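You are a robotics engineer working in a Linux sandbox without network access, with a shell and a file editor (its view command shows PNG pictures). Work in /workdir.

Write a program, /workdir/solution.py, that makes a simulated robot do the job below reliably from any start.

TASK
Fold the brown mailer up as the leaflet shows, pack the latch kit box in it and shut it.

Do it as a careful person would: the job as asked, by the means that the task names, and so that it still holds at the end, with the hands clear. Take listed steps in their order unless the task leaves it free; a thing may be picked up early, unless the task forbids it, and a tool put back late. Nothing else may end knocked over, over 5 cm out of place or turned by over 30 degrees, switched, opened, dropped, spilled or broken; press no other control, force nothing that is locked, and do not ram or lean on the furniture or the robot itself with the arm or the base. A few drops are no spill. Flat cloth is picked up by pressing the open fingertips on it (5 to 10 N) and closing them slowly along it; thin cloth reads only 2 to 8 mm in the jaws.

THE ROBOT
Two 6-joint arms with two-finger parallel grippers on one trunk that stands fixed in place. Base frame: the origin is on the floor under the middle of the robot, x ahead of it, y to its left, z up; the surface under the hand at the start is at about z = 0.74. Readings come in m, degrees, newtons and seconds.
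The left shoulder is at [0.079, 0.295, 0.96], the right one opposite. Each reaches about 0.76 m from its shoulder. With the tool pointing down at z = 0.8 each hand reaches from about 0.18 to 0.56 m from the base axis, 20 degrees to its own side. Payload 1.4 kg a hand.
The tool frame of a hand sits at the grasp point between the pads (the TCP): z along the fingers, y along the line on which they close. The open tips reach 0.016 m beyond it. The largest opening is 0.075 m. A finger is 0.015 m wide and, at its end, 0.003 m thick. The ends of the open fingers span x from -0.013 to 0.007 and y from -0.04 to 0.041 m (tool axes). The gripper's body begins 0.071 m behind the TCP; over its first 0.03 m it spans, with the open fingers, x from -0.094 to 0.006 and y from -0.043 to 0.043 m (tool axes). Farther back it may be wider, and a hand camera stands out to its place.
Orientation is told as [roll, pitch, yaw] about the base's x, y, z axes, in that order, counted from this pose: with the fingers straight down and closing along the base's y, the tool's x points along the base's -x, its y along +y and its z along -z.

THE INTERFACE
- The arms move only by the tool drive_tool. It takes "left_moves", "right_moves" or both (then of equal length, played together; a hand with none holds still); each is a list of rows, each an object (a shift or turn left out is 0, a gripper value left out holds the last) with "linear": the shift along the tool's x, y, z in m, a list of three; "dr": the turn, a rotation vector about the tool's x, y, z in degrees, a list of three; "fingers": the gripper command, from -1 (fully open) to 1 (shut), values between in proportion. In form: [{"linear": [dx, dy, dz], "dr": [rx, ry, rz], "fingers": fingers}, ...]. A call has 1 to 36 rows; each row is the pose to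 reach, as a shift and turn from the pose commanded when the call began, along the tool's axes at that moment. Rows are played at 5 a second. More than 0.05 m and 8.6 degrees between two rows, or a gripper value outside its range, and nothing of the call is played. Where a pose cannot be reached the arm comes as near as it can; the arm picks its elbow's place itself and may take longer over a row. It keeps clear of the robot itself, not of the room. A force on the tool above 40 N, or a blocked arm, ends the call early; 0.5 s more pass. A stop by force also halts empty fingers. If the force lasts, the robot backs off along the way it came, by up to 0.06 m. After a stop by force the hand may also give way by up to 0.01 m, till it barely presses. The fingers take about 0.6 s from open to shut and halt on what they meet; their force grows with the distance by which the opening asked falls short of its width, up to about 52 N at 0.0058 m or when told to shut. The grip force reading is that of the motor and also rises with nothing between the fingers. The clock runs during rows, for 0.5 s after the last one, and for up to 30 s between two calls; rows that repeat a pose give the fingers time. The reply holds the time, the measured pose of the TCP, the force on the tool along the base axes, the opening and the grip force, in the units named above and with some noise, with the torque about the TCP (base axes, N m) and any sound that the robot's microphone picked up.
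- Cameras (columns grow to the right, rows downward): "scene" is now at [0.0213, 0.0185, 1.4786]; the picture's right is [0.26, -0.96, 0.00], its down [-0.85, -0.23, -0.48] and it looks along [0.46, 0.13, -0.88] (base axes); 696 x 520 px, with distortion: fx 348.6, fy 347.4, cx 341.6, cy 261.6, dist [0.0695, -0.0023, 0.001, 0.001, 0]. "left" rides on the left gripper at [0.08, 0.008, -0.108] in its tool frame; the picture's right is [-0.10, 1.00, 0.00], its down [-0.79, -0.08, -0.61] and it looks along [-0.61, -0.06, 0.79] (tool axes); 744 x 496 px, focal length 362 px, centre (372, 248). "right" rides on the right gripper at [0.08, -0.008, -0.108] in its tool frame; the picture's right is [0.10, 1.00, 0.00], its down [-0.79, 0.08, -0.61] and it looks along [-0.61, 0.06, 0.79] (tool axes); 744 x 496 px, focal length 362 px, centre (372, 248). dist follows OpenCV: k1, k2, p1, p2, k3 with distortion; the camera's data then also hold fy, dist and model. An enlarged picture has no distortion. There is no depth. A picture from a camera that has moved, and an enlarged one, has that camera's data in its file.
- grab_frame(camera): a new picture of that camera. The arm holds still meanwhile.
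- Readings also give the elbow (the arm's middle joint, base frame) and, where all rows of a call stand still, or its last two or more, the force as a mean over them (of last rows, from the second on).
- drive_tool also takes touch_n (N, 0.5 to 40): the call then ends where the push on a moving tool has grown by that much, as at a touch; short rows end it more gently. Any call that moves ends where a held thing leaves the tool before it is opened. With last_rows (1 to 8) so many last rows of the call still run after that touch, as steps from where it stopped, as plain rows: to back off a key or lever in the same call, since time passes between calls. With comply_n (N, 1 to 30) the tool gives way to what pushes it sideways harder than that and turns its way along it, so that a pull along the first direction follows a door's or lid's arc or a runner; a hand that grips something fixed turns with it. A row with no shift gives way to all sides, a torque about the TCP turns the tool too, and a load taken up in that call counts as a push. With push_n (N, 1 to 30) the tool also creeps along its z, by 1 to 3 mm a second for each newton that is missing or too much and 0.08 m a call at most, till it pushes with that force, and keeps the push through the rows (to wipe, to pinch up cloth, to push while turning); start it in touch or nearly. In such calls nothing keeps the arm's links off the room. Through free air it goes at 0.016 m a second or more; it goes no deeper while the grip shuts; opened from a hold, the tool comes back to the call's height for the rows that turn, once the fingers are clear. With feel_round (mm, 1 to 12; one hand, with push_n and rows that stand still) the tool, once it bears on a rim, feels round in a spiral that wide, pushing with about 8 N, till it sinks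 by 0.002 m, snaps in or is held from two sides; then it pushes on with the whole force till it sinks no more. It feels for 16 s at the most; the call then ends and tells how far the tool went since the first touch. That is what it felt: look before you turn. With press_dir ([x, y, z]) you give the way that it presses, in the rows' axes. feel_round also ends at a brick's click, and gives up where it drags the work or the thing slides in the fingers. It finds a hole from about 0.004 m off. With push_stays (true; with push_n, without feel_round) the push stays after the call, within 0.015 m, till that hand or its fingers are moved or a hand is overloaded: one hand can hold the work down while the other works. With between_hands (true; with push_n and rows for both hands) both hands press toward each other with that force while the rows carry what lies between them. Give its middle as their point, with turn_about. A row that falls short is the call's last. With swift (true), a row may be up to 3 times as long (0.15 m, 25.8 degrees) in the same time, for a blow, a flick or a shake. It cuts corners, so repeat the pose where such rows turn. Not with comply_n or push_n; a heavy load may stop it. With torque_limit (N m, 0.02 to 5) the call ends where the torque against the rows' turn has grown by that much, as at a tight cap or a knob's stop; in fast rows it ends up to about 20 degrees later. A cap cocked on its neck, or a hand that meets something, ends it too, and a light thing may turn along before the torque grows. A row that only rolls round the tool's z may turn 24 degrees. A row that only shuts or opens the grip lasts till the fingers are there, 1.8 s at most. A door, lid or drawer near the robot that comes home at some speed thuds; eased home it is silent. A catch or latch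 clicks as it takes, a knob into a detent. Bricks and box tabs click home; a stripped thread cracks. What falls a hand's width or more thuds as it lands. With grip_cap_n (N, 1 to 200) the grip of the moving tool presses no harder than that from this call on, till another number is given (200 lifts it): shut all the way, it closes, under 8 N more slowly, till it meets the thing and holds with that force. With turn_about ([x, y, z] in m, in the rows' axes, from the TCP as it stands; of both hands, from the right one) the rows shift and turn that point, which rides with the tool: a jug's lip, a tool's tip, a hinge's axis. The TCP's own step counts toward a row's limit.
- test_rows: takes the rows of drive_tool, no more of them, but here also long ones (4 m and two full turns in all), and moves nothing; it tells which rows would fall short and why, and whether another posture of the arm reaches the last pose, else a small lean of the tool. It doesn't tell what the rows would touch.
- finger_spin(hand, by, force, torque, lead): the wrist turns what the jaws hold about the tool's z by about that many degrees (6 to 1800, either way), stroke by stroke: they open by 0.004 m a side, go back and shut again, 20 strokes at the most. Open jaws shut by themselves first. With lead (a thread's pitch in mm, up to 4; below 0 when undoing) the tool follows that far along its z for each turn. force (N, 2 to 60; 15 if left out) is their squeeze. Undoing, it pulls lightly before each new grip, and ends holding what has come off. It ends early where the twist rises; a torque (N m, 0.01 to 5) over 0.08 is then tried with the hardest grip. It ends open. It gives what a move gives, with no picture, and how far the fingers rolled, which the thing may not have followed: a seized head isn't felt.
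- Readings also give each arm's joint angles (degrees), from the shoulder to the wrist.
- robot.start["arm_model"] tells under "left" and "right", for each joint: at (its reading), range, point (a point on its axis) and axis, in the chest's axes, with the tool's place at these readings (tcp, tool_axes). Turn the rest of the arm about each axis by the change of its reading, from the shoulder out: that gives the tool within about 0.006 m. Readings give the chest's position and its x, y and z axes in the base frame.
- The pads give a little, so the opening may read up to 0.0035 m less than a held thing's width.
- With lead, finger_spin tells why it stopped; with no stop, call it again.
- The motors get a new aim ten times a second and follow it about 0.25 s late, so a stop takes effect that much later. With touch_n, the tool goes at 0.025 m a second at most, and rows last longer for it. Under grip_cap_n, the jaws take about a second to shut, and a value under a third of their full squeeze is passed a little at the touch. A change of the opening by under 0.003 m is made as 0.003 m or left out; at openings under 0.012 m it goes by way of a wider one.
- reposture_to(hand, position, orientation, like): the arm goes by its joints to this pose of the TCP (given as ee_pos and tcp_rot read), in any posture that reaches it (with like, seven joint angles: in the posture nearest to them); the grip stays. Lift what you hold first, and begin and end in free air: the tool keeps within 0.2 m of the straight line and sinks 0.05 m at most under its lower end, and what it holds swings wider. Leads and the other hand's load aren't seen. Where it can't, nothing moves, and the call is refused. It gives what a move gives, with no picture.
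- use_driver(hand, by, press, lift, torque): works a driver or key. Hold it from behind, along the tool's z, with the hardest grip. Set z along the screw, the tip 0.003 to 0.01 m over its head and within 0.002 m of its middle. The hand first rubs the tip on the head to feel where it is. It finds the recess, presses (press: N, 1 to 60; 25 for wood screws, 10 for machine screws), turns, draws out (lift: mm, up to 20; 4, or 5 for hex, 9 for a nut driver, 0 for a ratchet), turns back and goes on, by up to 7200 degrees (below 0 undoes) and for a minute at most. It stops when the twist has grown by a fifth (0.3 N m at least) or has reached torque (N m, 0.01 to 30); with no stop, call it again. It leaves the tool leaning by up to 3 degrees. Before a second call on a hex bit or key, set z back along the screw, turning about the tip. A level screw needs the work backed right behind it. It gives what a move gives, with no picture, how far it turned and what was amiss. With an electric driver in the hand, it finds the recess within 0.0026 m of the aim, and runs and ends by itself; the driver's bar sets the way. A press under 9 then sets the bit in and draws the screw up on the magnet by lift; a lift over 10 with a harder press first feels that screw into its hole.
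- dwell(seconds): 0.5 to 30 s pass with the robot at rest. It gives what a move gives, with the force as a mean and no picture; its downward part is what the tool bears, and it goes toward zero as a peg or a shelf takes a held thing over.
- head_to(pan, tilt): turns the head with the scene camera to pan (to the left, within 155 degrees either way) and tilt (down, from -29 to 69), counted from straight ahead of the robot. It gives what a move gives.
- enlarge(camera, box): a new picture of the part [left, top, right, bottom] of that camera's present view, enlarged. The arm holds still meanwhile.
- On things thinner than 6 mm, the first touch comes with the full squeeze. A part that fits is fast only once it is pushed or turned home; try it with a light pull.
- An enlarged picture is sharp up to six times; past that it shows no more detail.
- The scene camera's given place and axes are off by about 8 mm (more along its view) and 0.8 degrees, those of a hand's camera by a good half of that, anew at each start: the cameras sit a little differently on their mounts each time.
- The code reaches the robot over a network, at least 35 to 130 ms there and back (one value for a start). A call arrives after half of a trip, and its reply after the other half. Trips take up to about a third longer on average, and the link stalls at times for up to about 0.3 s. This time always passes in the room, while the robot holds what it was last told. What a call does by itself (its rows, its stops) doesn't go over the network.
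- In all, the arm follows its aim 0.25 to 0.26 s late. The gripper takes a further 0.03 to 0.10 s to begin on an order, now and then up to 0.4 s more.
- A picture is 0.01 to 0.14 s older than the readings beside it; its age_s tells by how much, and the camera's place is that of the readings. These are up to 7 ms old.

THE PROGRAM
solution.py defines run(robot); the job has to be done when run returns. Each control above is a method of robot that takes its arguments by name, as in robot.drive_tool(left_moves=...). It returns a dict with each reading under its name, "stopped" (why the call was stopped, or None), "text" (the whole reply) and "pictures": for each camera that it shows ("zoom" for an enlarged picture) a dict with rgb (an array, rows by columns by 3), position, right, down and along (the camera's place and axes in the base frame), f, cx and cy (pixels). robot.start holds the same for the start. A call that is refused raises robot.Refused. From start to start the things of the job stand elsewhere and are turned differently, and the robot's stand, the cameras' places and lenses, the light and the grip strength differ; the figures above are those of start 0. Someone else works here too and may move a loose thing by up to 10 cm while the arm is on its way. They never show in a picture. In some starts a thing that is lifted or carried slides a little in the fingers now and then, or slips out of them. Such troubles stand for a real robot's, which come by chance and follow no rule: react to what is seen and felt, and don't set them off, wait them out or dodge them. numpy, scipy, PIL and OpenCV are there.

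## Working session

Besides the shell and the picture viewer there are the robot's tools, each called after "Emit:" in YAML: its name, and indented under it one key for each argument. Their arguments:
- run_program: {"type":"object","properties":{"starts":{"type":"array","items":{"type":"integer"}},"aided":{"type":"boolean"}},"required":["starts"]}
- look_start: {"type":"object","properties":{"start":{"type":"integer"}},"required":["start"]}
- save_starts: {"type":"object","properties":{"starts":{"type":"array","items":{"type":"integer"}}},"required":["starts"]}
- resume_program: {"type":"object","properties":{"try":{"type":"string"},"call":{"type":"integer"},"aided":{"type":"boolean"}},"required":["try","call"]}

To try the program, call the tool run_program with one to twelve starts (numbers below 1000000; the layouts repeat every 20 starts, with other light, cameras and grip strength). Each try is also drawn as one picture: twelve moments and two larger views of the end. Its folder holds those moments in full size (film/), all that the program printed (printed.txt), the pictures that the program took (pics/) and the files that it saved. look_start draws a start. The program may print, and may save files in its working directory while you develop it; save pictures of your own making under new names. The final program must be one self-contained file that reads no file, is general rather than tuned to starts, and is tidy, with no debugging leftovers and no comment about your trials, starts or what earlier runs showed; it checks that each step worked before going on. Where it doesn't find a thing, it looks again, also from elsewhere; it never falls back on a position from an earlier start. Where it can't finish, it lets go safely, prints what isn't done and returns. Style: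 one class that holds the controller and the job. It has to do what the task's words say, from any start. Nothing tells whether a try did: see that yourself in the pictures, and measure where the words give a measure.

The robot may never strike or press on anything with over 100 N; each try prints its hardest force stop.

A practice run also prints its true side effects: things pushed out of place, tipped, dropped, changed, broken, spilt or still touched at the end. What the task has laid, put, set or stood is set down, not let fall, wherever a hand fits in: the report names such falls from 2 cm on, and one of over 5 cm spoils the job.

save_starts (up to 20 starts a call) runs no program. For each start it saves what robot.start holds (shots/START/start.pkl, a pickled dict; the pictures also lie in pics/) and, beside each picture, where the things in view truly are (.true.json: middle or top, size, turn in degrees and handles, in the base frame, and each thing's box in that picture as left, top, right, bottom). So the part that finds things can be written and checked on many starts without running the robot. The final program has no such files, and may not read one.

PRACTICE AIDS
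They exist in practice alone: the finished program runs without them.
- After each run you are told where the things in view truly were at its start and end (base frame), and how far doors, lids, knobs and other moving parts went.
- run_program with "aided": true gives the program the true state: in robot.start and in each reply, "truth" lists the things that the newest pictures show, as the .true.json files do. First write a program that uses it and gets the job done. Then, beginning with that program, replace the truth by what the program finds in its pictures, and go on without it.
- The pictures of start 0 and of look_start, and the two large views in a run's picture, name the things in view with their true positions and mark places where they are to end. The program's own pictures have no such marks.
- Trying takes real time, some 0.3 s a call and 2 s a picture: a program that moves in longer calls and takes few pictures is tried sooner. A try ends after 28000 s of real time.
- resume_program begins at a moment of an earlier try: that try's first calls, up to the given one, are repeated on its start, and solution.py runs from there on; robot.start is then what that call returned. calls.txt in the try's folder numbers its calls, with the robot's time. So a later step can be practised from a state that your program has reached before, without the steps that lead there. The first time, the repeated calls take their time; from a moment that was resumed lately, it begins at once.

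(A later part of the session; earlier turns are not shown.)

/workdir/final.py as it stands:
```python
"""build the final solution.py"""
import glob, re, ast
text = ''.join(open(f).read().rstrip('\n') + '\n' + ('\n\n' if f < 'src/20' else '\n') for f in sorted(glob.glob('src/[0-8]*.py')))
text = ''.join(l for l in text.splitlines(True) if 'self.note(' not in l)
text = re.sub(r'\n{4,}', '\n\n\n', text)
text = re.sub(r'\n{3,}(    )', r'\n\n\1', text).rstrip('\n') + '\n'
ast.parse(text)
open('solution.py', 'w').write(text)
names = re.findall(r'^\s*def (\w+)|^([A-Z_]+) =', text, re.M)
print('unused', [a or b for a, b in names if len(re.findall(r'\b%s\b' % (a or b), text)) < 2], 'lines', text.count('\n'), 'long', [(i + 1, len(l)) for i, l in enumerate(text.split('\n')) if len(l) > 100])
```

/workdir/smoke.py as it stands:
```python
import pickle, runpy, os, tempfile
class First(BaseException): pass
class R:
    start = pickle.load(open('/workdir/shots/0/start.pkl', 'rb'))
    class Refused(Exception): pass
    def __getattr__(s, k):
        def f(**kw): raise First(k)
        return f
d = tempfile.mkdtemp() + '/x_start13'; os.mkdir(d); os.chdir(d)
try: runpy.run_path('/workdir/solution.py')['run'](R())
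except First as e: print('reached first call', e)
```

```bash
cd /workdir; cat src/40_fold.py; cat exp/v3.py; cat src/90_dev.py
```

```text
    # ---- Holding ----

    def pin(self, hand, u, v, force, opening):
        """Pin the card to the table with two fingertips, so that it cannot turn either."""
        axes = leaning(180, 45, 0)
        self.move(150, **{hand: [goal((u + 30, v, 100), axes, opening),
                                 goal((u, v, 12), axes, opening)]})
        self.move(30, **{hand: [goal((u, v, 3.5), axes, opening),
                                goal((u, v, 3.5), axes, opening, (0, 0, -force))]})

    def unpin(self, hand):
        here = self.aimed(hand)
        self.move(40, **{hand: [here, shifted(here, (0, 0, 12))]})
        self.move(150, **{hand: [shifted(here, (30, 0, 97))]})

    def clamp_front(self, hand):
        """Grip the front wall, which then stands upright in the jaws."""
        axes = leaning(180, 45, 0)
        self.reach(**{hand: goal((90, -64, 110), axes, 50)})
        self.locate()
        self.move(**{hand: [goal((45, -64, 75), axes, 50), goal((40, -64, 38), axes, 50)]})
        self.move(**{hand: [goal((40, -62, 38), axes, 25), by_front()]})
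        self.move(**{hand: [by_front(), by_front(), by_front(press=8)]})
        if self.gap(hand) < 0.5:
            raise Setback("the front wall was missed")

    def unclamp_front(self, hand):
        axes = leaning(180, 45, 0)
        self.move(**{hand: [by_front()]})
        self.grip(hand, 30)
        self.move(**{hand: [goal((45, -60, 75), axes, 30), goal((80, -60, 110), axes, 30)]})

    def take_lid(self, hand):
        """Grip the upright lid, above its wing if that is folded."""
        high = self.creases[hand + " wing"] > 45
        back = min(self.creases["back"] + self.creases["lid"] / 2, 90)
        around = by_lid(high, back=back, opening=70)
        self.reach(**{hand: shifted(around, back=100)})
        self.move(**{hand: [around, by_lid(high, back=back, opening=10)]})
        self.grip(hand, 0, 4)
        self.move(50, **{hand: [by_lid(high, back=(back + 88.5) / 2), by_lid(high)]})
        self.grip(hand, 0)
        self.note("lid")
        if self.gap(hand) < 0.5:
            raise Setback("the lid was missed")
        self.move(**{hand: [by_lid(high, press=8)]})
        self.leave_lid()
        self.holder, self.high = hand, high

    def leave_lid(self):
        if self.holder:
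            hand, self.holder = self.holder, None
            self.move(50, **{hand: [by_lid(self.high)]})
            self.grip(hand, 70)
            self.move(150, **{hand: [shifted(by_lid(self.high, opening=70), back=100)]})

    def steady(self, hand, place):
        """Have a hand hold the mailer by its lid, and slide it to a place."""
        if self.holder != hand:
            self.take_lid(hand)
            self.locate({"back": 88.5})
        aim = place + [0.008, 0, 0] * np.sign(place - self.frame)
        for _ in range(3):
            if self.is_at(place, 1.3):
                break
            self.move(**{hand: [by_lid(self.high)]})
            self.frame = aim.copy()
            self.move(40, **{hand: [by_lid(self.high)]})
            self.locate()
            aim += 0.7 * (place - self.frame)
        self.move(**{hand: [by_lid(self.high, press=8)]})
        self.note("steady")

    # ---- Folding ----

    def sweep(self, hand, path, angles, limit=2.0):
        """Push a panel round its crease. `path` gives the hand's goal and the panel's axes at
        an angle; the push is adapted to how far the soft wrist stays behind."""
        extra = np.zeros(3)
        for first, last in zip(angles, angles[1:]):
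            goals = []
            for angle in np.linspace(first, last, 3)[1:]:
                target, axes = path(angle)
                goals.append(goal(*target[:3], target[3][:3] + axes @ extra))
            self.move(50, **{hand: goals})
            behind = axes.T @ (target[0] - self.where(hand))
            extra = np.clip(extra + 0.1 * behind, np.negative(limit), limit)
            self.note("sweep", last, behind)
            if np.linalg.norm(behind) > 22:
                raise Setback("the card does not give way")

    def prise_front(self, hand):
        """Crease the flat front wall with one hand, so that it keeps a gap: one fingertip pins
        the card behind the crease, the other pad squeezes the wall's edge and is swung up."""
        span, hinge = 70.5, np.array([-1.0, 0, 0])
        pin = np.array([55, -121.8 + span, CARD])

        def at(angle, press, gap, rise=0.0, share=1.0):
            end = on_panel("front", (55, -121.8, 0), front=angle) - [0, max(gap, 0), 0]
            axes, middle = tool_axes(cross(end - pin, hinge), -hinge), (pin + end) / 2
            twist = cross(pin - middle, np.array([0, 0, -press / 1000])) * share
            return goal(middle - axes[:, 2] + [0, 0, rise], axes, span + gap, (0, 0, -press),
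                        twist + 0.1 * min(angle / 13, 1) * hinge)

        self.reach(**{hand: at(0, 0, 4.5, 80)})
        self.locate()
        for _ in range(4):
            self.move(150, **{hand: [at(0, 0, 4.5, 40), at(0, 0, 4.5, 8)]})
            self.move(20, **{hand: [at(0, 0, 4.5), at(0, 20, 4.5, share=0.3)]})
            self.grip(hand, span - 12, 12)
            self.note("bite")
            self.move(**{hand: [at(0, 22, -12, share=0.6)]})
            self.move(**{hand: [at(angle, 22, -12) for angle in range(6, 37, 6)]})
            self.note("prised")
            self.grip(hand, span + 4.5)
            self.move(60, **{hand: [at(36, 6, 4.5), at(36, 0, 4.5), at(36, 0, 4.5, 40)]})
            self.locate({"front": 20})
            if self.creases["front"] > 20:
                return
        raise Setback("the front wall's edge kept slipping off the pad")

    def raise_front(self, hand, other):
        """Get a pad under the front wall's edge, and fold the wall well past upright."""
        axes = turn([np.radians(12), 0, 0]) @ leaning(180, 15, 0)

        def at(angle, push=1.0):
            slope = np.radians(max(78, angle))
            face = folded("front", {"front": angle})[0]
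            place = (on_panel("front", (65, -121.8, 0), front=angle)
                     + 12 * np.array([0, np.cos(slope), -np.sin(slope)]))
            force = push * face @ [0, np.interp(angle, (20, 70), (3.5, 0)),
                                   np.interp(angle, (132, 146), (3.5, 8))]
            return pad(place, axes, 40, force, facing=-1), face

        self.square_up(2)
        if self.creases["front"] < 20:
            self.park(other)
            self.prise_front(hand)
        first = max(20, self.creases["front"] - 10)
        start = at(first, 0)[0]
        self.reach(**{hand: shifted(start, (0, -8, 50)),
                      other: goal((70, 36, 100), leaning(180, 45, 0))})
        self.pin(other, 40, 34, 17, 36)
        self.move(**{hand: [shifted(start, (0, -8, 0))]})
        self.move(20, **{hand: [goal(*start[:3], (0, 3, 0))]})
        angles = [angle for angle in (30, 45, 60, 75, 90, 110, 130, 140, 147) if angle > first]
        self.sweep(hand, at, [first, *angles])
        self.wait(CREASE_TIME)
        self.note("over")
        self.move(60, **{hand: [at(a, max(a - 85, 0) / 55)[0] for a in range(130, 69, -10)]})
        self.move(**{hand: [shifted(at(70)[0], (0, -5, 60))]})
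        self.unpin(other)

    def raise_back(self, hand, other):
        """Tip the mailer by its front wall to get a finger under the lid's wing, and lift by
        that. Then fold the back wall over by the lid, the other hand holding clear of it."""
        def under(u, w, tilt):
            return poke(np.array([u, 198, w]), np.zeros(3), leaning(172, tilt, -95))

        def at(angle, push=1.0, u=66):
            angles = {"back": angle, "lid": 6 * push}
            face = folded("lid", angles)[0]
            axes = leaning(172, np.interp(angle, (10, 20, 75, 120), (74, 78, 78, 66)), -95)
            place = on_panel("lid", (u, 192, 0), **angles)
            return poke(place, face[:, 2], axes, push * face @ [0.3, -0.4, 1.8]), face

        if self.creases["back"] < 20:
            self.square_up(2)
            self.reach(**{hand: under(175, 70, 60)})
            self.clamp_front(other)
            self.move(**{hand: [under(160, 8, 60)], other: [by_front(10)]})
            self.note("tipped")
            self.move(50, **{hand: [under(120, 10, 63), under(90, 17, 68), under(76, 22, 72)]})
            self.unclamp_front(other)
            self.pin(other, 25, 0, 15, 40)
            self.locate({"back": 8, hand + " wing": 15})
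            self.sweep(hand, lambda angle: at(angle, u=76), [5, 20, 30, 45, 60, 75], (0, 0, 2))
            self.move(60, **{hand: [at(a, max(a - 35, 0) / 40, 76)[0] for a in range(66, 20, -9)]})
            self.unpin(other)
            self.locate({"back": 30})
            if self.creases["back"] < 15:
                raise Setback("the finger did not get under the lid")
            first = 21
        else:
            first = min(self.creases["back"] - 10, 66)
            self.reach(**{hand: shifted(at(first, 0, 175)[0], (0, 0, 30)),
                          other: goal((195, 0, 100), leaning(180, 45, 0))})
            self.move(**{hand: [at(first, 0, 150)[0], at(first, 0)[0]]})
        self.pin(other, 165, 0, 20, 70)
        self.move(60, **{hand: [at(a, max(a - 35, 0) / 40)[0] for a in np.linspace(first, 75, 7)]})
        self.sweep(hand, at, [75, 90, 105, 120, 132, 142], (0, 0, 2))
        self.wait(CREASE_TIME)
        self.note("over")
        self.move(**{hand: [at(a, max(a - 80, 0) / 60)[0] for a in range(130, 69, -10)]})
        self.move(**{hand: [shifted(at(70)[0], (100, 5, 10))]})
        self.unpin(other)

    def fold_flap(self, hand, flap, farther=0):
        """Fold an ear or a wing well past square with a fingertip, and let it spring back."""
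        place, first, last, force = FLAP_PUSHES[flap]
        self.steady(OTHER[hand], FLAP_PLACE)
        stand = {"front": self.creases["front"], "back": 89 if flap == "wing" else 87}

        def at(angle, push=1.0):
            angles = {**stand, flap: angle}
            face = folded(flap, angles)[0]
            axes = leaning(*(np.array(first) + np.subtract(last, first) * max(angle, 0) / 142))
            normal = face[:, 2]
            return poke(on_panel(flap, place, **angles), normal, axes, force * push * normal), face

        behind = min(self.creases[f"{hand} {flap}"], 0) - 18
        start = at(behind, 0)[0]
        approach = (60, -10 * (flap != "front_ear"), 40 * (flap != "wing"))
        self.reach(**{hand: shifted(start, approach)})
        self.move(**{hand: [shifted(start, (25, 0, 5)), start]})
        # A lid that is held high up yields more, so its wing is pushed farther.
        ends = range(144, 145 + 7 * (self.high + farther), 7)
        self.sweep(hand, at, [behind, 15, 45, 75, 100, 120, 135, *ends], 1.5)
        self.wait(CREASE_TIME)
        self.note("over")
        self.move(**{hand: [at(a, max(a - 80, 0) / 60)[0] for a in range(130, 59, -10)]})
        self.move(150, **{hand: [shifted(at(60)[0], (60, 0, 30))]})

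    def right_front(self, hand):
        """Nudge the front wall upright."""
        def at(angle, push=0.0):
            face = folded("front", {"front": angle})[0]
            return poke(on_panel("front", (55, -111, 0), front=angle), face[:, 2],
                        leaning(165, 35, 0), push * face[:, 2])

        self.reach(**{hand: shifted(at(62), (30, 0, 50))})
        self.move(**{hand: [at(62)]})
        self.move(30, **{hand: [at(77, 0.3), at(92, 0.8), at(92, 0.8)]})
        self.move(60, **{hand: [at(75), shifted(at(62), (30, 0, 50))]})
        self.note("righted")

    def lift_side(self, hand):
        """Tip the mailer to get a finger under a side flap, and stand the flap up."""
        other = OTHER[hand]
        if self.creases["front"] < 83:
            self.right_front(hand)
        # A wing that leans forward would catch the rising flap, so the lid leans back if it can.
        back = 76 if self.creases[other + " outer"] < 45 else 86
        axes = rolling(16)[0][1]
        self.reach(**{hand: goal((260, -5, 70), axes)})
        self.move(**{hand: [goal((245, -5, 9), axes)], other: [by_lid(tip=7, back=back)]})
        self.note("tipped")
        self.move(50, **{hand: [goal((210, -5, 9), axes), goal((207, -5, 25), axes)]})
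        self.move(50, **{hand: [rolling(22)[0], rolling(26)[0]],
                         other: [by_lid(back=back), by_lid(back=back, press=8)]})
        self.sweep(hand, rolling, [26, 55, 85, 110, 120, 135], 1.0)
        self.move(**{other: [by_lid(press=8)]})

    def catch_side(self, hand):
        """Get the jaws round a side flap that is rolled part of the way, and stand it up again."""
        if self.creases[hand + " outer"] > 80:
            goals = [goal(*rolling(245)[0][:2], 45)]
        else:
            goals = [pad(np.array([u, -5, 43]), leaning(135, 45, -90), 72, (-push, 0, 0))
                     for u, push in ((145, 0), (120, 0.5), (96, 1.5))]
        self.reach(**{hand: shifted(goals[0], back=90)})
        self.move(50, **{hand: goals})
        self.note("caught")

    def roll_side(self, hand):
        """Roll a side flap over the ears into the box."""
        self.steady(OTHER[hand], BOX_PLACE)
        if self.creases[hand + " top"] + self.creases[hand + " inner"] < 50:
            self.lift_side(hand)
            self.sweep(hand, rolling, [135, 150, 165, 180, 200, 220, 245], 1.0)
        else:
            self.catch_side(hand)
            if self.creases[hand + " outer"] <= 80:
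                self.sweep(hand, lambda slope: rolling(slope, 3), [200, 201, 220, 245], 1.0)
        self.move(**{hand: [rolling(245)[0], rolling(270)[0]]})
        self.note("closed")
        if self.gap(hand) > 25:
            raise Setback("the side wall did not close")
        self.latch(hand)

    def latch(self, hand):
        """Pinch a rolled wall's tabs to their slots and press with the palm, then seat them with
        the jaws open, till both have clicked."""
        axes = leaning(90, 50, -90)

        def at(w, opening, press=0.0):
            return goal((88.5, 32, w), axes, opening, (0, 0, -press), (0.05 * press, 0, 0))

        for _ in range(2):
            for pinch in 3, 6, 3:
                self.grip(hand, 22)
                self.move(40, **{hand: [at(15, 22), at(15, 8.5), at(15, 8.5)]})
                self.note("pinched")
                self.grip(hand, 0, pinch)
                self.move(20, **{hand: [at(13, 0, 4), at(12, 0, 20), at(12, 0, 20)]})
                self.note("pressed")
                self.move(20, **{hand: [at(15, 0)]})
                if self.clicks >= 2:
                    break
            self.grip(hand, 22)
            self.move(20, **{hand: [at(13, 22, 4), at(12, 22, 24), at(12, 22, 24)]})
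            self.note("pressed")
            self.move(20, **{hand: [at(16, 22)]})
            if self.clicks >= 2:
                break
        self.move(**{hand: [shifted(at(16, 22), back=100), goal((190, -30, 110), axes, 22)]})

def kitlog(j, tag):
    j.snap(tag); k = j.robot.truth.get('latch kit box'); tf = j.true_frame()
    log('KIT', tag, k and (to_frame(j.frame if tf is None else tf, k['centre']), 'yaw %.0f tilt %.0f' % (k['yaw'] + 0, k['tilt']), k['foot_top_z']), 'box', tf is not None and (tf + j.bias - j.frame) * [1000, 1000, 57.3])
def carry(j, *goals):
    if len(goals) == 5 and DROPS:
        u = DROPS.pop(0); axes = goals[0][1]
        at = np.array([u, np.interp(u, (7, 185, 290), (-12, -15, 0)), np.interp(u, (185, 290), (112, 40))])
        j.move(right=[goals[0], *([goals[1]] if u < 185 else []), goal(at, axes)])
        j.move(right=[goal(at + (-10, 0, 0), axes, 60)]); j.wait(1); kitlog(j, f'drop{u}')
        raise Setback('FORCED drop')
    MailerJob.carry_kit(j, *goals)
Dev.carry_kit = carry
_note0 = Dev.note
def note(j, tag, *a):
    _note0(j, tag, *a)
    if tag in ('down', 'slid'): kitlog(j, tag)
Dev.note = note
_flap = Dev.fold_flap
def flap(j, hand, name, farther=0):
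    if name == 'wing' and WING == 'under' and farther == 0: farther = -1 if hand == 'right' else -2
    if name == 'wing' and WING == 'over': farther = 2
    _flap(j, hand, name, farther)
Dev.fold_flap = flap
def experiment(j):
    j.load('093_start65/cp_11.pkl'); j.stop_at = STOP
    j.work()

import pickle, os, time, glob, traceback
np.set_printoptions(precision=1, suppress=True, linewidth=200)
SHORT={'front wall':'F','back wall':'B','lid':'lid','tuck flap':'tuck','left front ear':'eLF','right front ear':'eRF','left back ear':'eLB','right back ear':'eRB','left outer wall':'oL','right outer wall':'oR','left wall top':'tL','right wall top':'tR','left inner wall':'iL','right inner wall':'iR','left lid wing':'wL','right lid wing':'wR'}
NAME={'F':'front','B':'back','lid':'lid','tuck':'tuck'}
for _s,_h in (('L','left'),('R','right')):
    NAME.update({f'e{_s}F':_h+' front_ear',f'e{_s}B':_h+' back_ear','o'+_s:_h+' outer','t'+_s:_h+' top','i'+_s:_h+' inner','w'+_s:_h+' wing'})
def log(*a):
    with open('log.txt', 'a') as f: print(*a, file=f)
class Halt(BaseException): pass
class Counting:
    def __init__(s, robot, n=0): s.r, s.n, s.start, s.Refused, s.truth = robot, n, robot.start, robot.Refused, {}
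    def __getattr__(s, k):
        f = getattr(s.r, k)
        def g(**kw):
            s.n += 1
            t0 = time.time(); r = f(**kw); t1 = time.time()
            with open('times.txt', 'a') as o: print(s.n, k, '%.2f %.2f %.2f %.1f' % (t0 - s.__dict__.get('t1', t0), t1 - t0, r.get('clock', -1), t1 % 86400), len(kw.get('left_moves') or kw.get('right_moves') or []), file=o)
            s.t1 = t1
            for t in r.get('truth', []) or []: s.truth[t['name']] = t
            if r.get('stopped') or 'out of reach' in r.get('text', ''): log('   STOPPED call', s.n, str(r['stopped'])[:90], [l[:300] for l in r['text'].split('\n') if 'stop' in l and 'stopped in' not in l or 'reach' in l])
            if r.get('heard'): log('   call', s.n, 'heard', str(r['heard'])[:200])
            return r
        return g
class Dev(MailerJob):
    skip = 0; stop_at = 99; max_fail = 9
    def save(self, name):
        pickle.dump((self.robot.n, {k: v for k, v in self.__dict__.items() if k not in ('robot','shots','skip','stop_at','max_fail')}), open(f'cp_{name}.pkl', 'wb'))
    def load(self, path):
        self.robot.n, d = pickle.load(open('/workdir/runs/' + path, 'rb')); self.__dict__.update(d); self.skip = self.step; self.step = 0; self.fails = 0
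    def achieve(self, st):
        what = st.name
        self.step = self.__dict__.get('step', 0)
        if self.step >= self.stop_at: raise Halt
        if self.step >= self.skip:
            self.save(str(self.step)); log(f'=== {self.step} call {self.robot.n} t {self.reply["clock"]:.0f} real {time.time()-T0:.0f}: {what}'); self.first = True
            MailerJob.achieve(self, st)
        self.step += 1
    def note(self, tag, *a):
        if tag == 'step':
            if not self.first and (self.step not in (1, 11) or self.first is None):
                self.fails = self.__dict__.get('fails', 0) + 1; print('retry', self.step, a[0]); log('--- retry call', self.robot.n); self.save(f'{self.step}r{self.fails}')
                if self.fails > self.max_fail: raise Halt
            self.first = False if self.first else None
        elif tag == 'setback': log('SETBACK', a[0], [f.name for f in traceback.extract_tb(a[0].__traceback__)][1:]); self.ang('at setback'); self.snap('setback')
        elif tag == 'measure':
            view, (f, c) = a; t = self.angles(); tf = self.true_frame()
            wrong = ' '.join(f'{k}={c[NAME[k]]:.0f}/{v:.0f}' for k, v in t.items() if abs(c[NAME[k]] - v) > 4)
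            log(f'  measure {agreement(view, f, c):.2f} at {f*[1000,1000,57.3]}', '' if tf is None else f'err {(f-tf-self.__dict__.get("bias",0))*[1000,1000,57.3]}', wrong if t else ' '.join(f'{k}={c[v]:.0f}' for k, v in NAME.items() if abs(c[v] - self.creases[v]) > 3))
            self.keep(f'm{self.step}', view.picture, (f, c), view.clear)
        elif tag == 'blank':
            tf = self.true_frame(); self.bias = 0 if tf is None else self.frame - tf; log('blank', self.frame*[1000,1000,57.3], 'bias', self.bias*np.array([1000,1000,57.3]))
        elif tag == 'views': log('views', [v[1] and round(float(v[1].share), 2) for v in a[0]])
        elif tag in ('kit', 'hover'):
            k = self.robot.truth.get('latch kit box'); log(tag, a[0] if a[0] is None else a[0]*[1000,1000,57.3], k and (k['centre'], k['yaw'], k['tilt']), *[np.degrees(x) for x in a[1:]])
        elif tag == 'still': log(tag, a[0]*[1000,1000,57.3])
        elif tag == 'sweep': self.ang(f'{a[0]:.0f} {a[1].round().astype(int)}')
        elif a: log(tag, *a)
        else: self.ang(tag)
    def true_frame(self):
        if 'brown mailer' not in self.robot.truth: return None
        a = self.angles(); P = []; Q = []
        for n, t in self.robot.truth.items():
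            k = SHORT.get(n[13:])
            if k is None: continue
            s = 'L' if 'L' in k else 'R'; A = dict(front=a.get('F'), back=a.get('B'), lid=a.get('lid'), tuck=a.get('tuck'), front_ear=a.get(f'e{s}F'), back_ear=a.get(f'e{s}B'), outer=a.get('o' + s), top=a.get('t' + s), inner=a.get('i' + s), wing=a.get('w' + s))
            p, c = {'F': ('front', (0, -90.5)), 'B': ('back', (0, 90.5)), 'lid': ('lid', (0, 179)), 'tuck': ('tuck', (0, 265)), 'eF': ('front_ear', (116.5, -89)), 'eB': ('back_ear', (116.5, 89)), 'o': ('outer', (125, 0)), 't': ('top', (160.1, 0)), 'i': ('inner', (194.1, 0)), 'w': ('wing', (105.5, 177.5))}[k.replace('L', '').replace('R', '')]
            x = p
            while x and A[x] is not None: x = HINGES[x][0]
            if x or p in ('lid', 'tuck', 'wing'): continue
            P.append(on_panel(p, (*c, 1.4), **{k: v or 0 for k, v in A.items()}) * [-1 if s == 'L' else 1, 1, 1]); Q.append(t['centre'])
        P.append((0, 0, 1.4)); Q.append(self.robot.truth['brown mailer']['centre'])
        return least_squares(lambda x: (to_base(x, P) - Q)[:, :2].ravel() * 1000, self.frame).x
    def changed(self, h):
        L = self.__dict__.setdefault('_last', {}); p = np.r_[self.where(h), self.reply[h + '_ft_force'], self.gap(h) * 3]
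        if h in L and np.abs(L[h] - p).max() < 3: return False
        L[h] = p; return True
    def angles(self):
        return {SHORT.get(n[13:], n[13:]): t['now'] for n, t in self.robot.truth.items() if 'now' in t}
    def look(self, *a):
        self.robot.truth = {}
        return MailerJob.look(self, *a)
    def keep(self, tag, pic, fit=None, clear=None):
        with open('shots.pkl', 'ab') as f: pickle.dump((tag, {**pic, 'rgb': cv2.imencode('.png', pic['rgb'])[1]}, fit, None if clear is None else cv2.imencode('.png', clear)[1], self.angles(), self.true_frame()), f)
    def snap(self, tag, cam=None):
        self.keep(tag, self.robot.grab_frame(camera=cam)['pictures'][cam] if cam else self.look(to_base(self.frame, [(u, v, w) for u in (-230, 230) for v in (-125, 200) for w in (0, 120)]), 0))
    def ang(self, tag, full=False):
        old = self.__dict__.setdefault('_old', {})
        m = self.robot.truth.get('brown mailer'); a = self.angles(); f = m and self.true_frame() + self.__dict__.get('bias', 0)
        log(f'[{tag}]', ' '.join(f'{k}={a[k]:.{int(abs(a[k])<10)}f}' for k in sorted(a) if (abs(a[k]) > 1.5 if full else abs(a[k] - old.get(k, 0)) > 1.5) and not old.update({k: a[k]})), '|', m and '%.0f %.0f y%.1f' % (*to_frame(self.frame, [*f[:2], 0])[:2], np.degrees(f[2] - self.frame[2])) + (' UP%.0f t%.0f' % ((m['centre'][2] - .7415) * 1000, m['tilt']) if m['tilt'] > .9 else '') or '',
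              '|', *['%s:%.0f %.0f %.0f F(%.0f %.0f %.0f) o%.0f' % (h[0], *self.where(h), *(np.array(self.reply[h + "_ft_force"]) @ turn([0,0,self.frame[2]])*[SIDE[h],1,1]), self.gap(h)) for h in HANDS if self.where(h)[2] < 200 and self.changed(h)])
T0 = time.time()
def run(robot):
    if 'scene' in robot.start.get('pictures', {}) and 'arm_model' in robot.start: job = Dev(Counting(robot))
    else: job = Dev.__new__(Dev); job.robot = Counting(robot)
    try: experiment(job)
    except Halt: print('HALT at', job.step)
    except Unfinished as e: print('UNFINISHED', e); job.snap('unfinished')
    job.ang('end', True)
G=goal; O=leaning
```

```bash
cd /workdir; mkdir -p old/v95; cp -r src old/v95/; (time OMP_NUM_THREADS=1 python3 dry.py) 2>&1 | tail -20; python3 final.py; (time OMP_NUM_THREADS=1 python3 smoke.py) 2>&1 | tail -12; cp solution.py old/v95/; grep -n "note\|Dev\|pickle\|open(" solution.py
```

```text
4 [  40.9   23.  -115. ] [ 47.1  -6.2 -18. ]  7 7 lean [-0. -0.] 7 7 {}
5 [ 37.   25.3 -64. ] [  51.6   -6.6 -153. ]  7 7 lean [-0.  -6.7] 7 7 {'clear_kit/take_kit/reach right': 2, 'set_up/square_up/drag/reach right': 3}
6 [ 33.1  20.8 -55. ] [ 46.9  -5.6 -29. ]  7 7 lean [-0. -0.] 7 7 {}
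7 [  33.    27.6 -106. ] [ 46.6  -0.5 -45. ]  7 7 lean [0. 0.] 7 7 {}
8 [  36.3   20.3 -103. ] [ 40.3 -16.9 -32. ]  7 7 lean [ 0. -0.] 7 7 {}
9 [ 45.  20. -90.] [ 55.6 -17.6 -65. ]  7 7 lean [ 0. -0.] 7 7 {}
10 [  30.2   14.4 -108. ] [  46.4  -16.4 -104. ]  7 7 lean [-0.  0.] 7 7 {}
11 [ 31.3  13.  -78. ] [ 43.4 -16.8  79. ]  7 7 lean [ 0. -0.] 7 7 {}
12 [ 38.7   3.1 -98. ] [ 38.4 -29.1 -95. ]  7 7 lean [-0.  0.] 7 7 {}
13 [ 36.4   8.7 -69. ] [ 33.2 -24.2  89. ]  7 7 lean [ 0. -0.] 7 7 {}
14 [  35.1   17.6 -109. ] [ 41.8 -14.1   0. ]  7 7 lean [0. 0.] 7 7 {}
15 [  34.8   15.9 -112. ] [ 45.8 -19.4  18. ]  7 7 lean [-0. -0.] 7 7 {}
16 [  41.     7.3 -113. ] [ 45.8 -15.1 152. ]  7 7 lean [-0. -0.] 7 7 {}
17 [ 34.   26.2 -97. ] [33.5 -5.5 -1. ]  7 7 lean [0. 0.] 7 7 {}
18 [ 34.1  20.7 -84. ] [ 46.9 -12.8  17. ]  7 7 lean [-0. -0.] 7 7 {}
19 [ 35.9  23.8 -71. ] [ 36.9  -6.3 115. ]  7 7 lean [ 0. -0.] 7 7 {}

real	0m12.452s
user	0m12.223s
sys	0m0.108s
unused ['__init__', 'run'] lines 1750 long []
reached first call drive_tool

real	0m0.351s
user	0m0.314s
sys	0m0.037s
```

Emit:
run_program:
  starts: [66,67,68,69,70,71,72,73,74,75,76,77]

```text
start 66: the program ran to its end; ended at 958 s after 476 calls; force stops 0; side effects: none; picture: runs/096_start66/film.png
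truly, at the start (base frame, m): brown mailer middle [0.331, 0.208, 0.741], turned -55.0 degrees; latch kit box middle [0.469, -0.056, 0.754], turned -29.0 degrees; brown mailer inside top [0.334, 0.21, 0.743], turned -55.0 degrees; brown mailer left outer wall middle [0.259, 0.31, 0.741], turned to -0.0 degrees (shut 90.0, open 0.0); brown mailer back wall middle [0.405, 0.26, 0.741], turned to -0.0 degrees (shut 90.0, open 0.0); brown mailer front wall middle [0.257, 0.156, 0.741], turned to 0.0 degrees (shut 90.0, open 0.0); brown mailer left back ear middle [0.338, 0.354, 0.741], turned to 0.0 degrees (shut 90.0, open 0.0); brown mailer left wall top middle [0.24, 0.339, 0.741], turned to 0.0 degrees (shut 90.0, open 0.0); brown mailer left front ear middle [0.191, 0.252, 0.741], turned to -0.0 degrees (shut 90.0, open 0.0); brown mailer left inner wall middle [0.22, 0.367, 0.741], turned to 0.0 degrees (shut 90.0, open 0.0); brown mailer right outer wall middle [0.402, 0.105, 0.741], turned to -0.0 degrees (shut 90.0, open 0.0); brown mailer lid middle [0.478, 0.31, 0.741], turned to -0.0 degrees (shut 90.0, open 0.0); brown mailer right back ear middle [0.471, 0.163, 0.741], turned to 0.0 degrees (shut 90.0, open 0.0); brown mailer right front ear middle [0.324, 0.062, 0.741], turned to -0.0 degrees (shut 90.0, open 0.0); brown mailer left lid wing middle [0.419, 0.397, 0.741], turned to 0.0 degrees (shut 90.0, open 0.0); brown mailer right wall top middle [0.422, 0.077, 0.741], turned to 0.0 degrees (shut 90.0, open 0.0)
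truly, at the end (base frame, m): brown mailer middle [0.402, 0.003, 0.741], turned -91.0 degrees; brown mailer inside top [0.406, 0.003, 0.743], turned -91.0 degrees; ice chest middle [0.467, -0.73, 0.828], turned -90.0 degrees; brown mailer right wall top middle [0.401, -0.087, 0.805], turned to 90.2 degrees (shut 90.0, open 0.0); brown mailer right front ear middle [0.368, -0.086, 0.772], turned to 89.5 degrees (shut 90.0, open 0.0); brown mailer left wall top middle [0.404, 0.094, 0.805], turned to 89.6 degrees (shut 90.0, open 0.0); brown mailer left front ear middle [0.371, 0.094, 0.772], turned to 89.5 degrees (shut 90.0, open 0.0); brown mailer right outer wall middle [0.401, -0.09, 0.773], turned to 89.6 degrees (shut 90.0, open 0.0); brown mailer left outer wall middle [0.404, 0.097, 0.773], turned to 89.6 degrees (shut 90.0, open 0.0); brown mailer right inner wall middle [0.401, -0.083, 0.773], turned to 89.2 degrees (shut 90.0, open 0.0); brown mailer right lid wing middle [0.402, -0.079, 0.779], turned to 89.0 degrees (shut 90.0, open 0.0); brown mailer left inner wall middle [0.404, 0.09, 0.774], turned to 89.7 degrees (shut 90.0, open 0.0); brown mailer left lid wing middle [0.405, 0.086, 0.779], turned to 89.1 degrees (shut 90.0, open 0.0); brown mailer right back ear middle [0.433, -0.087, 0.771], turned to 89.5 degrees (shut 90.0, open 0.0); brown mailer left back ear middle [0.436, 0.093, 0.771], turned to 89.5 degrees (shut 90.0, open 0.0)
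truly, parts that move: brown mailer left outer wall turns from 90 (shut) to 0 (open) degrees: -0 at the start, -0.8 to 90.7 on the way, 89.6 at the end; brown mailer back wall turns from 90 (shut) to 0 (open) degrees: -0 at the start, -0.2 to 108 on the way, 90.9 at the end; brown mailer front wall turns from 90 (shut) to 0 (open) degrees: 0 at the start, 0 to 142.3 on the way, 89.4 at the end; brown mailer left back ear turns from 90 (shut) to 0 (open) degrees: 0 at the start, -5.4 to 140.9 on the way, 89.5 at the end; brown mailer left wall top turns from 90 (shut) to 0 (open) degrees: 0 at the start, 0 to 91.2 on the way, 89.6 at the end; brown mailer left front ear turns from 90 (shut) to 0 (open) degrees: -0 at the start, -16.3 to 144.4 on the way, 89.5 at the end; brown mailer left inner wall turns from 90 (shut) to 0 (open) degrees: 0 at the start, -0.1 to 103.4 on the way, 89.7 at the end; brown mailer right outer wall turns from 90 (shut) to 0 (open) degrees: -0 at the start, -0.1 to 90.5 on the way, 89.6 at the end
The mailer is folded, packed and shut.

start 67: the program ran to its end; ended at 963 s after 482 calls; force stops 1, the hardest at 40 N; side effects: none; picture: runs/096_start67/film.png
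truly, at the start (base frame, m): brown mailer middle [0.33, 0.276, 0.741], turned -106.0 degrees; latch kit box middle [0.466, -0.005, 0.754], turned -45.0 degrees; brown mailer inside top [0.334, 0.275, 0.743], turned -106.0 degrees; brown mailer front wall middle [0.243, 0.301, 0.741], turned to 0.0 degrees (shut 90.0, open 0.0); brown mailer left front ear middle [0.276, 0.412, 0.741], turned to -0.0 degrees (shut 90.0, open 0.0); brown mailer right front ear middle [0.212, 0.189, 0.741], turned to -0.0 degrees (shut 90.0, open 0.0); brown mailer left outer wall middle [0.364, 0.396, 0.741], turned to -0.0 degrees (shut 90.0, open 0.0); brown mailer left wall top middle [0.373, 0.43, 0.741], turned to 0.0 degrees (shut 90.0, open 0.0); brown mailer right outer wall middle [0.296, 0.156, 0.741], turned to -0.0 degrees (shut 90.0, open 0.0); brown mailer back wall middle [0.417, 0.251, 0.741], turned to -0.0 degrees (shut 90.0, open 0.0); brown mailer left inner wall middle [0.383, 0.463, 0.741], turned to 0.0 degrees (shut 90.0, open 0.0); brown mailer right wall top middle [0.286, 0.122, 0.741], turned to 0.0 degrees (shut 90.0, open 0.0); brown mailer left back ear middle [0.447, 0.364, 0.741], turned to 0.0 degrees (shut 90.0, open 0.0); brown mailer right back ear middle [0.384, 0.14, 0.741], turned to 0.0 degrees (shut 90.0, open 0.0); brown mailer right inner wall middle [0.277, 0.089, 0.741], turned to 0.0 degrees (shut 90.0, open 0.0); ice chest middle [0.467, -0.68, 0.828], turned -90.0 degrees
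truly, at the end (base frame, m): brown mailer middle [0.394, -0.006, 0.741], turned -90.0 degrees; latch kit box middle [0.398, -0.002, 0.757], turned -90.0 degrees; brown mailer inside top [0.398, -0.006, 0.743], turned -90.0 degrees; ice chest middle [0.467, -0.68, 0.828], turned -90.0 degrees; brown mailer right wall top middle [0.394, -0.097, 0.805], turned to 88.9 degrees (shut 90.0, open 0.0); brown mailer right front ear middle [0.361, -0.097, 0.772], turned to 89.5 degrees (shut 90.0, open 0.0); brown mailer left wall top middle [0.394, 0.084, 0.805], turned to 88.4 degrees (shut 90.0, open 0.0); brown mailer left front ear middle [0.361, 0.084, 0.772], turned to 89.5 degrees (shut 90.0, open 0.0); brown mailer right outer wall middle [0.394, -0.1, 0.773], turned to 89.6 degrees (shut 90.0, open 0.0); brown mailer left outer wall middle [0.394, 0.087, 0.773], turned to 89.6 degrees (shut 90.0, open 0.0); brown mailer right inner wall middle [0.394, -0.093, 0.774], turned to 90.4 degrees (shut 90.0, open 0.0); brown mailer right lid wing middle [0.395, -0.089, 0.779], turned to 89.1 degrees (shut 90.0, open 0.0); brown mailer left inner wall middle [0.394, 0.08, 0.774], turned to 90.9 degrees (shut 90.0, open 0.0); brown mailer left lid wing middle [0.395, 0.076, 0.779], turned to 89.1 degrees (shut 90.0, open 0.0); brown mailer right back ear middle [0.427, -0.096, 0.771], turned to 89.5 degrees (shut 90.0, open 0.0); brown mailer left back ear middle [0.426, 0.084, 0.771], turned to 89.5 degrees (shut 90.0, open 0.0)
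truly, parts that move: brown mailer front wall turns from 90 (shut) to 0 (open) degrees: 0 at the start, 0 to 139.6 on the way, 89.4 at the end; brown mailer left front ear turns from 90 (shut) to 0 (open) degrees: -0 at the start, -9.9 to 149.5 on the way, 89.5 at the end; brown mailer right front ear turns from 90 (shut) to 0 (open) degrees: -0 at the start, -9.9 to 141 on the way, 89.5 at the end; brown mailer left outer wall turns from 90 (shut) to 0 (open) degrees: -0 at the start, -0.2 to 91.6 on the way, 89.6 at the end; brown mailer left wall top turns from 90 (shut) to 0 (open) degrees: 0 at the start, 0 to 90.5 on the way, 88.4 at the end; brown mailer right outer wall turns from 90 (shut) to 0 (open) degrees: -0 at the start, -0 to 90.4 on the way, 89.6 at the end; brown mailer back wall turns from 90 (shut) to 0 (open) degrees: -0 at the start, -0.3 to 119.5 on the way, 90.8 at the end; brown mailer left inner wall turns from 90 (shut) to 0 (open) degrees: 0 at the start, -0.2 to 111.8 on the way, 90.9 at the end
An attempt to raise the front wall was cut short: stopped in row 8 (right hand): the force on the tool passed its limit at 40 N (the readings are from after the stop); the commanded pose is now the measured one
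The mailer is folded, packed and shut.

start 68: the program ran to its end; ended at 912 s after 465 calls; force stops 0; side effects: none; picture: runs/096_start68/film.png
truly, at the start (base frame, m): brown mailer middle [0.363, 0.203, 0.741], turned -103.0 degrees; latch kit box middle [0.403, -0.169, 0.754], turned -32.0 degrees; brown mailer inside top [0.367, 0.202, 0.743], turned -103.0 degrees; brown mailer left front ear middle [0.301, 0.336, 0.741], turned to -0.0 degrees (shut 90.0, open 0.0); brown mailer left outer wall middle [0.39, 0.325, 0.741], turned to -0.0 degrees (shut 90.0, open 0.0); brown mailer left wall top middle [0.398, 0.359, 0.741], turned to 0.0 degrees (shut 90.0, open 0.0); brown mailer right inner wall middle [0.32, 0.013, 0.741], turned to 0.0 degrees (shut 90.0, open 0.0); brown mailer left inner wall middle [0.406, 0.392, 0.741], turned to 0.0 degrees (shut 90.0, open 0.0); brown mailer right wall top middle [0.328, 0.047, 0.741], turned to 0.0 degrees (shut 90.0, open 0.0); brown mailer front wall middle [0.275, 0.222, 0.741], turned to 0.0 degrees (shut 90.0, open 0.0); brown mailer left back ear middle [0.476, 0.296, 0.741], turned to 0.0 degrees (shut 90.0, open 0.0); brown mailer right outer wall middle [0.336, 0.081, 0.741], turned to -0.0 degrees (shut 90.0, open 0.0); brown mailer right front ear middle [0.25, 0.109, 0.741], turned to -0.0 degrees (shut 90.0, open 0.0); brown mailer back wall middle [0.451, 0.183, 0.741], turned to -0.0 degrees (shut 90.0, open 0.0); brown mailer right back ear middle [0.424, 0.07, 0.741], turned to 0.0 degrees (shut 90.0, open 0.0); brown mailer left lid wing middle [0.562, 0.266, 0.741], turned to 0.0 degrees (shut 90.0, open 0.0)
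truly, at the end (base frame, m): brown mailer middle [0.432, -0.006, 0.741], turned -91.0 degrees; brown mailer inside top [0.436, -0.006, 0.743], turned -91.0 degrees; brown mailer right wall top middle [0.431, -0.096, 0.804], turned to 91.0 degrees (shut 90.0, open 0.0); ice chest middle [0.467, -0.78, 0.828], turned -90.0 degrees; brown mailer right front ear middle [0.398, -0.095, 0.772], turned to 89.5 degrees (shut 90.0, open 0.0); brown mailer left wall top middle [0.434, 0.085, 0.804], turned to 90.5 degrees (shut 90.0, open 0.0); brown mailer left front ear middle [0.401, 0.085, 0.772], turned to 89.5 degrees (shut 90.0, open 0.0); brown mailer right outer wall middle [0.431, -0.099, 0.773], turned to 89.6 degrees (shut 90.0, open 0.0); brown mailer left outer wall middle [0.434, 0.088, 0.773], turned to 89.6 degrees (shut 90.0, open 0.0); brown mailer right inner wall middle [0.431, -0.092, 0.773], turned to 88.3 degrees (shut 90.0, open 0.0); brown mailer right lid wing middle [0.432, -0.086, 0.779], turned to 93.2 degrees (shut 90.0, open 0.0); brown mailer left inner wall middle [0.434, 0.081, 0.773], turned to 88.9 degrees (shut 90.0, open 0.0); brown mailer left lid wing middle [0.435, 0.076, 0.779], turned to 89.8 degrees (shut 90.0, open 0.0); brown mailer right back ear middle [0.463, -0.096, 0.771], turned to 89.5 degrees (shut 90.0, open 0.0); brown mailer left back ear middle [0.466, 0.084, 0.771], turned to 89.5 degrees (shut 90.0, open 0.0)
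truly, parts that move: brown mailer left front ear turns from 90 (shut) to 0 (open) degrees: -0 at the start, -19.2 to 150.7 on the way, 89.5 at the end; brown mailer left outer wall turns from 90 (shut) to 0 (open) degrees: -0 at the start, -0.6 to 90.7 on the way, 89.6 at the end; brown mailer left wall top turns from 90 (shut) to 0 (open) degrees: 0 at the start, 0 to 94.8 on the way, 90.5 at the end; brown mailer right inner wall turns from 90 (shut) to 0 (open) degrees: 0 at the start, 0 to 104.6 on the way, 88.3 at the end; brown mailer left inner wall turns from 90 (shut) to 0 (open) degrees: 0 at the start, -0.1 to 110.6 on the way, 88.9 at the end; brown mailer right wall top turns from 90 (shut) to 0 (open) degrees: 0 at the start, -0.9 to 98.5 on the way, 91 at the end; brown mailer front wall turns from 90 (shut) to 0 (open) degrees: 0 at the start, 0 to 143.3 on the way, 89.3 at the end; brown mailer left back ear turns from 90 (shut) to 0 (open) degrees: 0 at the start, -5.8 to 140.1 on the way, 89.5 at the end
The mailer is folded, packed and shut.

start 69: the program ran to its end; ended at 968 s after 462 calls; force stops 0; side effects: none; picture: runs/096_start69/film.png
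truly, at the start (base frame, m): brown mailer middle [0.449, 0.2, 0.741], turned -90.0 degrees; latch kit box middle [0.556, -0.176, 0.754], turned -65.0 degrees; brown mailer inside top [0.453, 0.2, 0.743], turned -90.0 degrees; brown mailer left front ear middle [0.361, 0.317, 0.741], turned to -0.0 degrees (shut 90.0, open 0.0); brown mailer front wall middle [0.359, 0.2, 0.741], turned to 0.0 degrees (shut 90.0, open 0.0); brown mailer left outer wall middle [0.45, 0.325, 0.741], turned to -0.0 degrees (shut 90.0, open 0.0); brown mailer left wall top middle [0.45, 0.36, 0.741], turned to 0.0 degrees (shut 90.0, open 0.0); brown mailer left inner wall middle [0.451, 0.394, 0.741], turned to 0.0 degrees (shut 90.0, open 0.0); brown mailer right front ear middle [0.36, 0.084, 0.741], turned to -0.0 degrees (shut 90.0, open 0.0); brown mailer left back ear middle [0.539, 0.316, 0.741], turned to 0.0 degrees (shut 90.0, open 0.0); brown mailer back wall middle [0.54, 0.199, 0.741], turned to -0.0 degrees (shut 90.0, open 0.0); brown mailer right outer wall middle [0.449, 0.075, 0.741], turned to -0.0 degrees (shut 90.0, open 0.0); brown mailer right wall top middle [0.448, 0.04, 0.741], turned to 0.0 degrees (shut 90.0, open 0.0); brown mailer right back ear middle [0.538, 0.083, 0.741], turned to 0.0 degrees (shut 90.0, open 0.0); brown mailer right inner wall middle [0.448, 0.006, 0.741], turned to 0.0 degrees (shut 90.0, open 0.0); brown mailer left lid wing middle [0.63, 0.304, 0.741], turned to 0.0 degrees (shut 90.0, open 0.0)
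truly, at the end (base frame, m): brown mailer middle [0.412, -0.004, 0.741], turned -92.0 degrees; latch kit box middle [0.41, -0.004, 0.757], turned -92.0 degrees; brown mailer inside top [0.416, -0.004, 0.743], turned -92.0 degrees; brown mailer right wall top middle [0.409, -0.094, 0.805], turned to 89.1 degrees (shut 90.0, open 0.0); brown mailer right front ear middle [0.376, -0.093, 0.772], turned to 89.5 degrees (shut 90.0, open 0.0); brown mailer left wall top middle [0.415, 0.086, 0.805], turned to 89.2 degrees (shut 90.0, open 0.0); brown mailer left front ear middle [0.382, 0.087, 0.772], turned to 89.5 degrees (shut 90.0, open 0.0); brown mailer right outer wall middle [0.408, -0.098, 0.773], turned to 89.6 degrees (shut 90.0, open 0.0); brown mailer right inner wall middle [0.409, -0.09, 0.774], turned to 90.2 degrees (shut 90.0, open 0.0); brown mailer right lid wing middle [0.41, -0.086, 0.779], turned to 89.4 degrees (shut 90.0, open 0.0); brown mailer left outer wall middle [0.415, 0.089, 0.773], turned to 89.6 degrees (shut 90.0, open 0.0); brown mailer left inner wall middle [0.414, 0.082, 0.774], turned to 90.1 degrees (shut 90.0, open 0.0); brown mailer left lid wing middle [0.415, 0.078, 0.779], turned to 89.1 degrees (shut 90.0, open 0.0); brown mailer right back ear middle [0.441, -0.095, 0.771], turned to 89.5 degrees (shut 90.0, open 0.0)
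truly, parts that move: brown mailer left front ear turns from 90 (shut) to 0 (open) degrees: -0 at the start, -19 to 146.4 on the way, 89.5 at the end; brown mailer front wall turns from 90 (shut) to 0 (open) degrees: 0 at the start, -0.1 to 143.2 on the way, 89.4 at the end; brown mailer left outer wall turns from 90 (shut) to 0 (open) degrees: -0 at the start, -0.4 to 90.5 on the way, 89.6 at the end; brown mailer left wall top turns from 90 (shut) to 0 (open) degrees: 0 at the start, 0 to 93.1 on the way, 89.2 at the end; brown mailer left inner wall turns from 90 (shut) to 0 (open) degrees: 0 at the start, -0.1 to 109.6 on the way, 90.1 at the end; brown mailer right front ear turns from 90 (shut) to 0 (open) degrees: -0 at the start, -19 to 142.9 on the way, 89.5 at the end; brown mailer left back ear turns from 90 (shut) to 0 (open) degrees: 0 at the start, -6.6 to 139.2 on the way, 89.5 at the end; brown mailer back wall turns from 90 (shut) to 0 (open) degrees: -0 at the start, -0.2 to 109.2 on the way, 90.9 at the end
The mailer is folded, packed and shut.

start 70: the program ran to its end; ended at 945 s after 470 calls; force stops 0; side effects: none; picture: runs/096_start70/film.png
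truly, at the start (base frame, m): brown mailer middle [0.302, 0.144, 0.741], turned -108.0 degrees; latch kit box middle [0.464, -0.164, 0.754], turned -104.0 degrees; brown mailer inside top [0.306, 0.143, 0.743], turned -108.0 degrees; brown mailer front wall middle [0.217, 0.171, 0.741], turned to 0.0 degrees (shut 90.0, open 0.0); brown mailer back wall middle [0.389, 0.116, 0.741], turned to -0.0 degrees (shut 90.0, open 0.0); brown mailer left outer wall middle [0.341, 0.263, 0.741], turned to -0.0 degrees (shut 90.0, open 0.0); brown mailer left front ear middle [0.253, 0.282, 0.741], turned to -0.0 degrees (shut 90.0, open 0.0); brown mailer right outer wall middle [0.264, 0.025, 0.741], turned to -0.0 degrees (shut 90.0, open 0.0); brown mailer left wall top middle [0.351, 0.296, 0.741], turned to 0.0 degrees (shut 90.0, open 0.0); brown mailer right front ear middle [0.182, 0.061, 0.741], turned to -0.0 degrees (shut 90.0, open 0.0); brown mailer left back ear middle [0.423, 0.227, 0.741], turned to 0.0 degrees (shut 90.0, open 0.0); brown mailer right back ear middle [0.352, 0.006, 0.741], turned to 0.0 degrees (shut 90.0, open 0.0); brown mailer right wall top middle [0.253, -0.008, 0.741], turned to 0.0 degrees (shut 90.0, open 0.0); brown mailer left inner wall middle [0.362, 0.329, 0.741], turned to 0.0 degrees (shut 90.0, open 0.0); brown mailer lid middle [0.473, 0.089, 0.741], turned to -0.0 degrees (shut 90.0, open 0.0); brown mailer right inner wall middle [0.243, -0.041, 0.741], turned to 0.0 degrees (shut 90.0, open 0.0)
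truly, at the end (base frame, m): brown mailer middle [0.403, -0.002, 0.741], turned -91.0 degrees; brown mailer inside top [0.407, -0.002, 0.743], turned -91.0 degrees; brown mailer right wall top middle [0.402, -0.092, 0.805], turned to 89.5 degrees (shut 90.0, open 0.0); brown mailer left wall top middle [0.405, 0.088, 0.805], turned to 89.9 degrees (shut 90.0, open 0.0); brown mailer right front ear middle [0.368, -0.092, 0.772], turned to 89.5 degrees (shut 90.0, open 0.0); brown mailer left front ear middle [0.372, 0.089, 0.772], turned to 89.5 degrees (shut 90.0, open 0.0); brown mailer right outer wall middle [0.401, -0.096, 0.773], turned to 89.6 degrees (shut 90.0, open 0.0); brown mailer left outer wall middle [0.405, 0.092, 0.773], turned to 89.6 degrees (shut 90.0, open 0.0); brown mailer right inner wall middle [0.402, -0.088, 0.774], turned to 89.8 degrees (shut 90.0, open 0.0); brown mailer left inner wall middle [0.404, 0.084, 0.774], turned to 89.4 degrees (shut 90.0, open 0.0); brown mailer right lid wing middle [0.403, -0.083, 0.779], turned to 92.5 degrees (shut 90.0, open 0.0); brown mailer left lid wing middle [0.405, 0.08, 0.779], turned to 89.2 degrees (shut 90.0, open 0.0); brown mailer right back ear middle [0.434, -0.093, 0.771], turned to 89.5 degrees (shut 90.0, open 0.0); brown mailer left back ear middle [0.437, 0.088, 0.771], turned to 89.5 degrees (shut 90.0, open 0.0)
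truly, parts that move: brown mailer front wall turns from 90 (shut) to 0 (open) degrees: 0 at the start, 0 to 143.1 on the way, 89.4 at the end; brown mailer back wall turns from 90 (shut) to 0 (open) degrees: -0 at the start, -0.2 to 109.8 on the way, 90.9 at the end; brown mailer left outer wall turns from 90 (shut) to 0 (open) degrees: -0 at the start, -0.6 to 90.6 on the way, 89.6 at the end; brown mailer left front ear turns from 90 (shut) to 0 (open) degrees: -0 at the start, -18.8 to 150.7 on the way, 89.5 at the end; brown mailer right outer wall turns from 90 (shut) to 0 (open) degrees: -0 at the start, -0.1 to 90.4 on the way, 89.6 at the end; brown mailer left wall top turns from 90 (shut) to 0 (open) degrees: 0 at the start, 0 to 90.9 on the way, 89.9 at the end; brown mailer right front ear turns from 90 (shut) to 0 (open) degrees: -0 at the start, -18.8 to 145.6 on the way, 89.5 at the end; brown mailer left back ear turns from 90 (shut) to 0 (open) degrees: 0 at the start, -6.6 to 139.3 on the way, 89.5 at the end
The mailer is folded, packed and shut.

start 71: the program ran to its end; ended at 1021 s after 527 calls; force stops 1, the hardest at 40 N; side effects: none; picture: runs/096_start71/film.png
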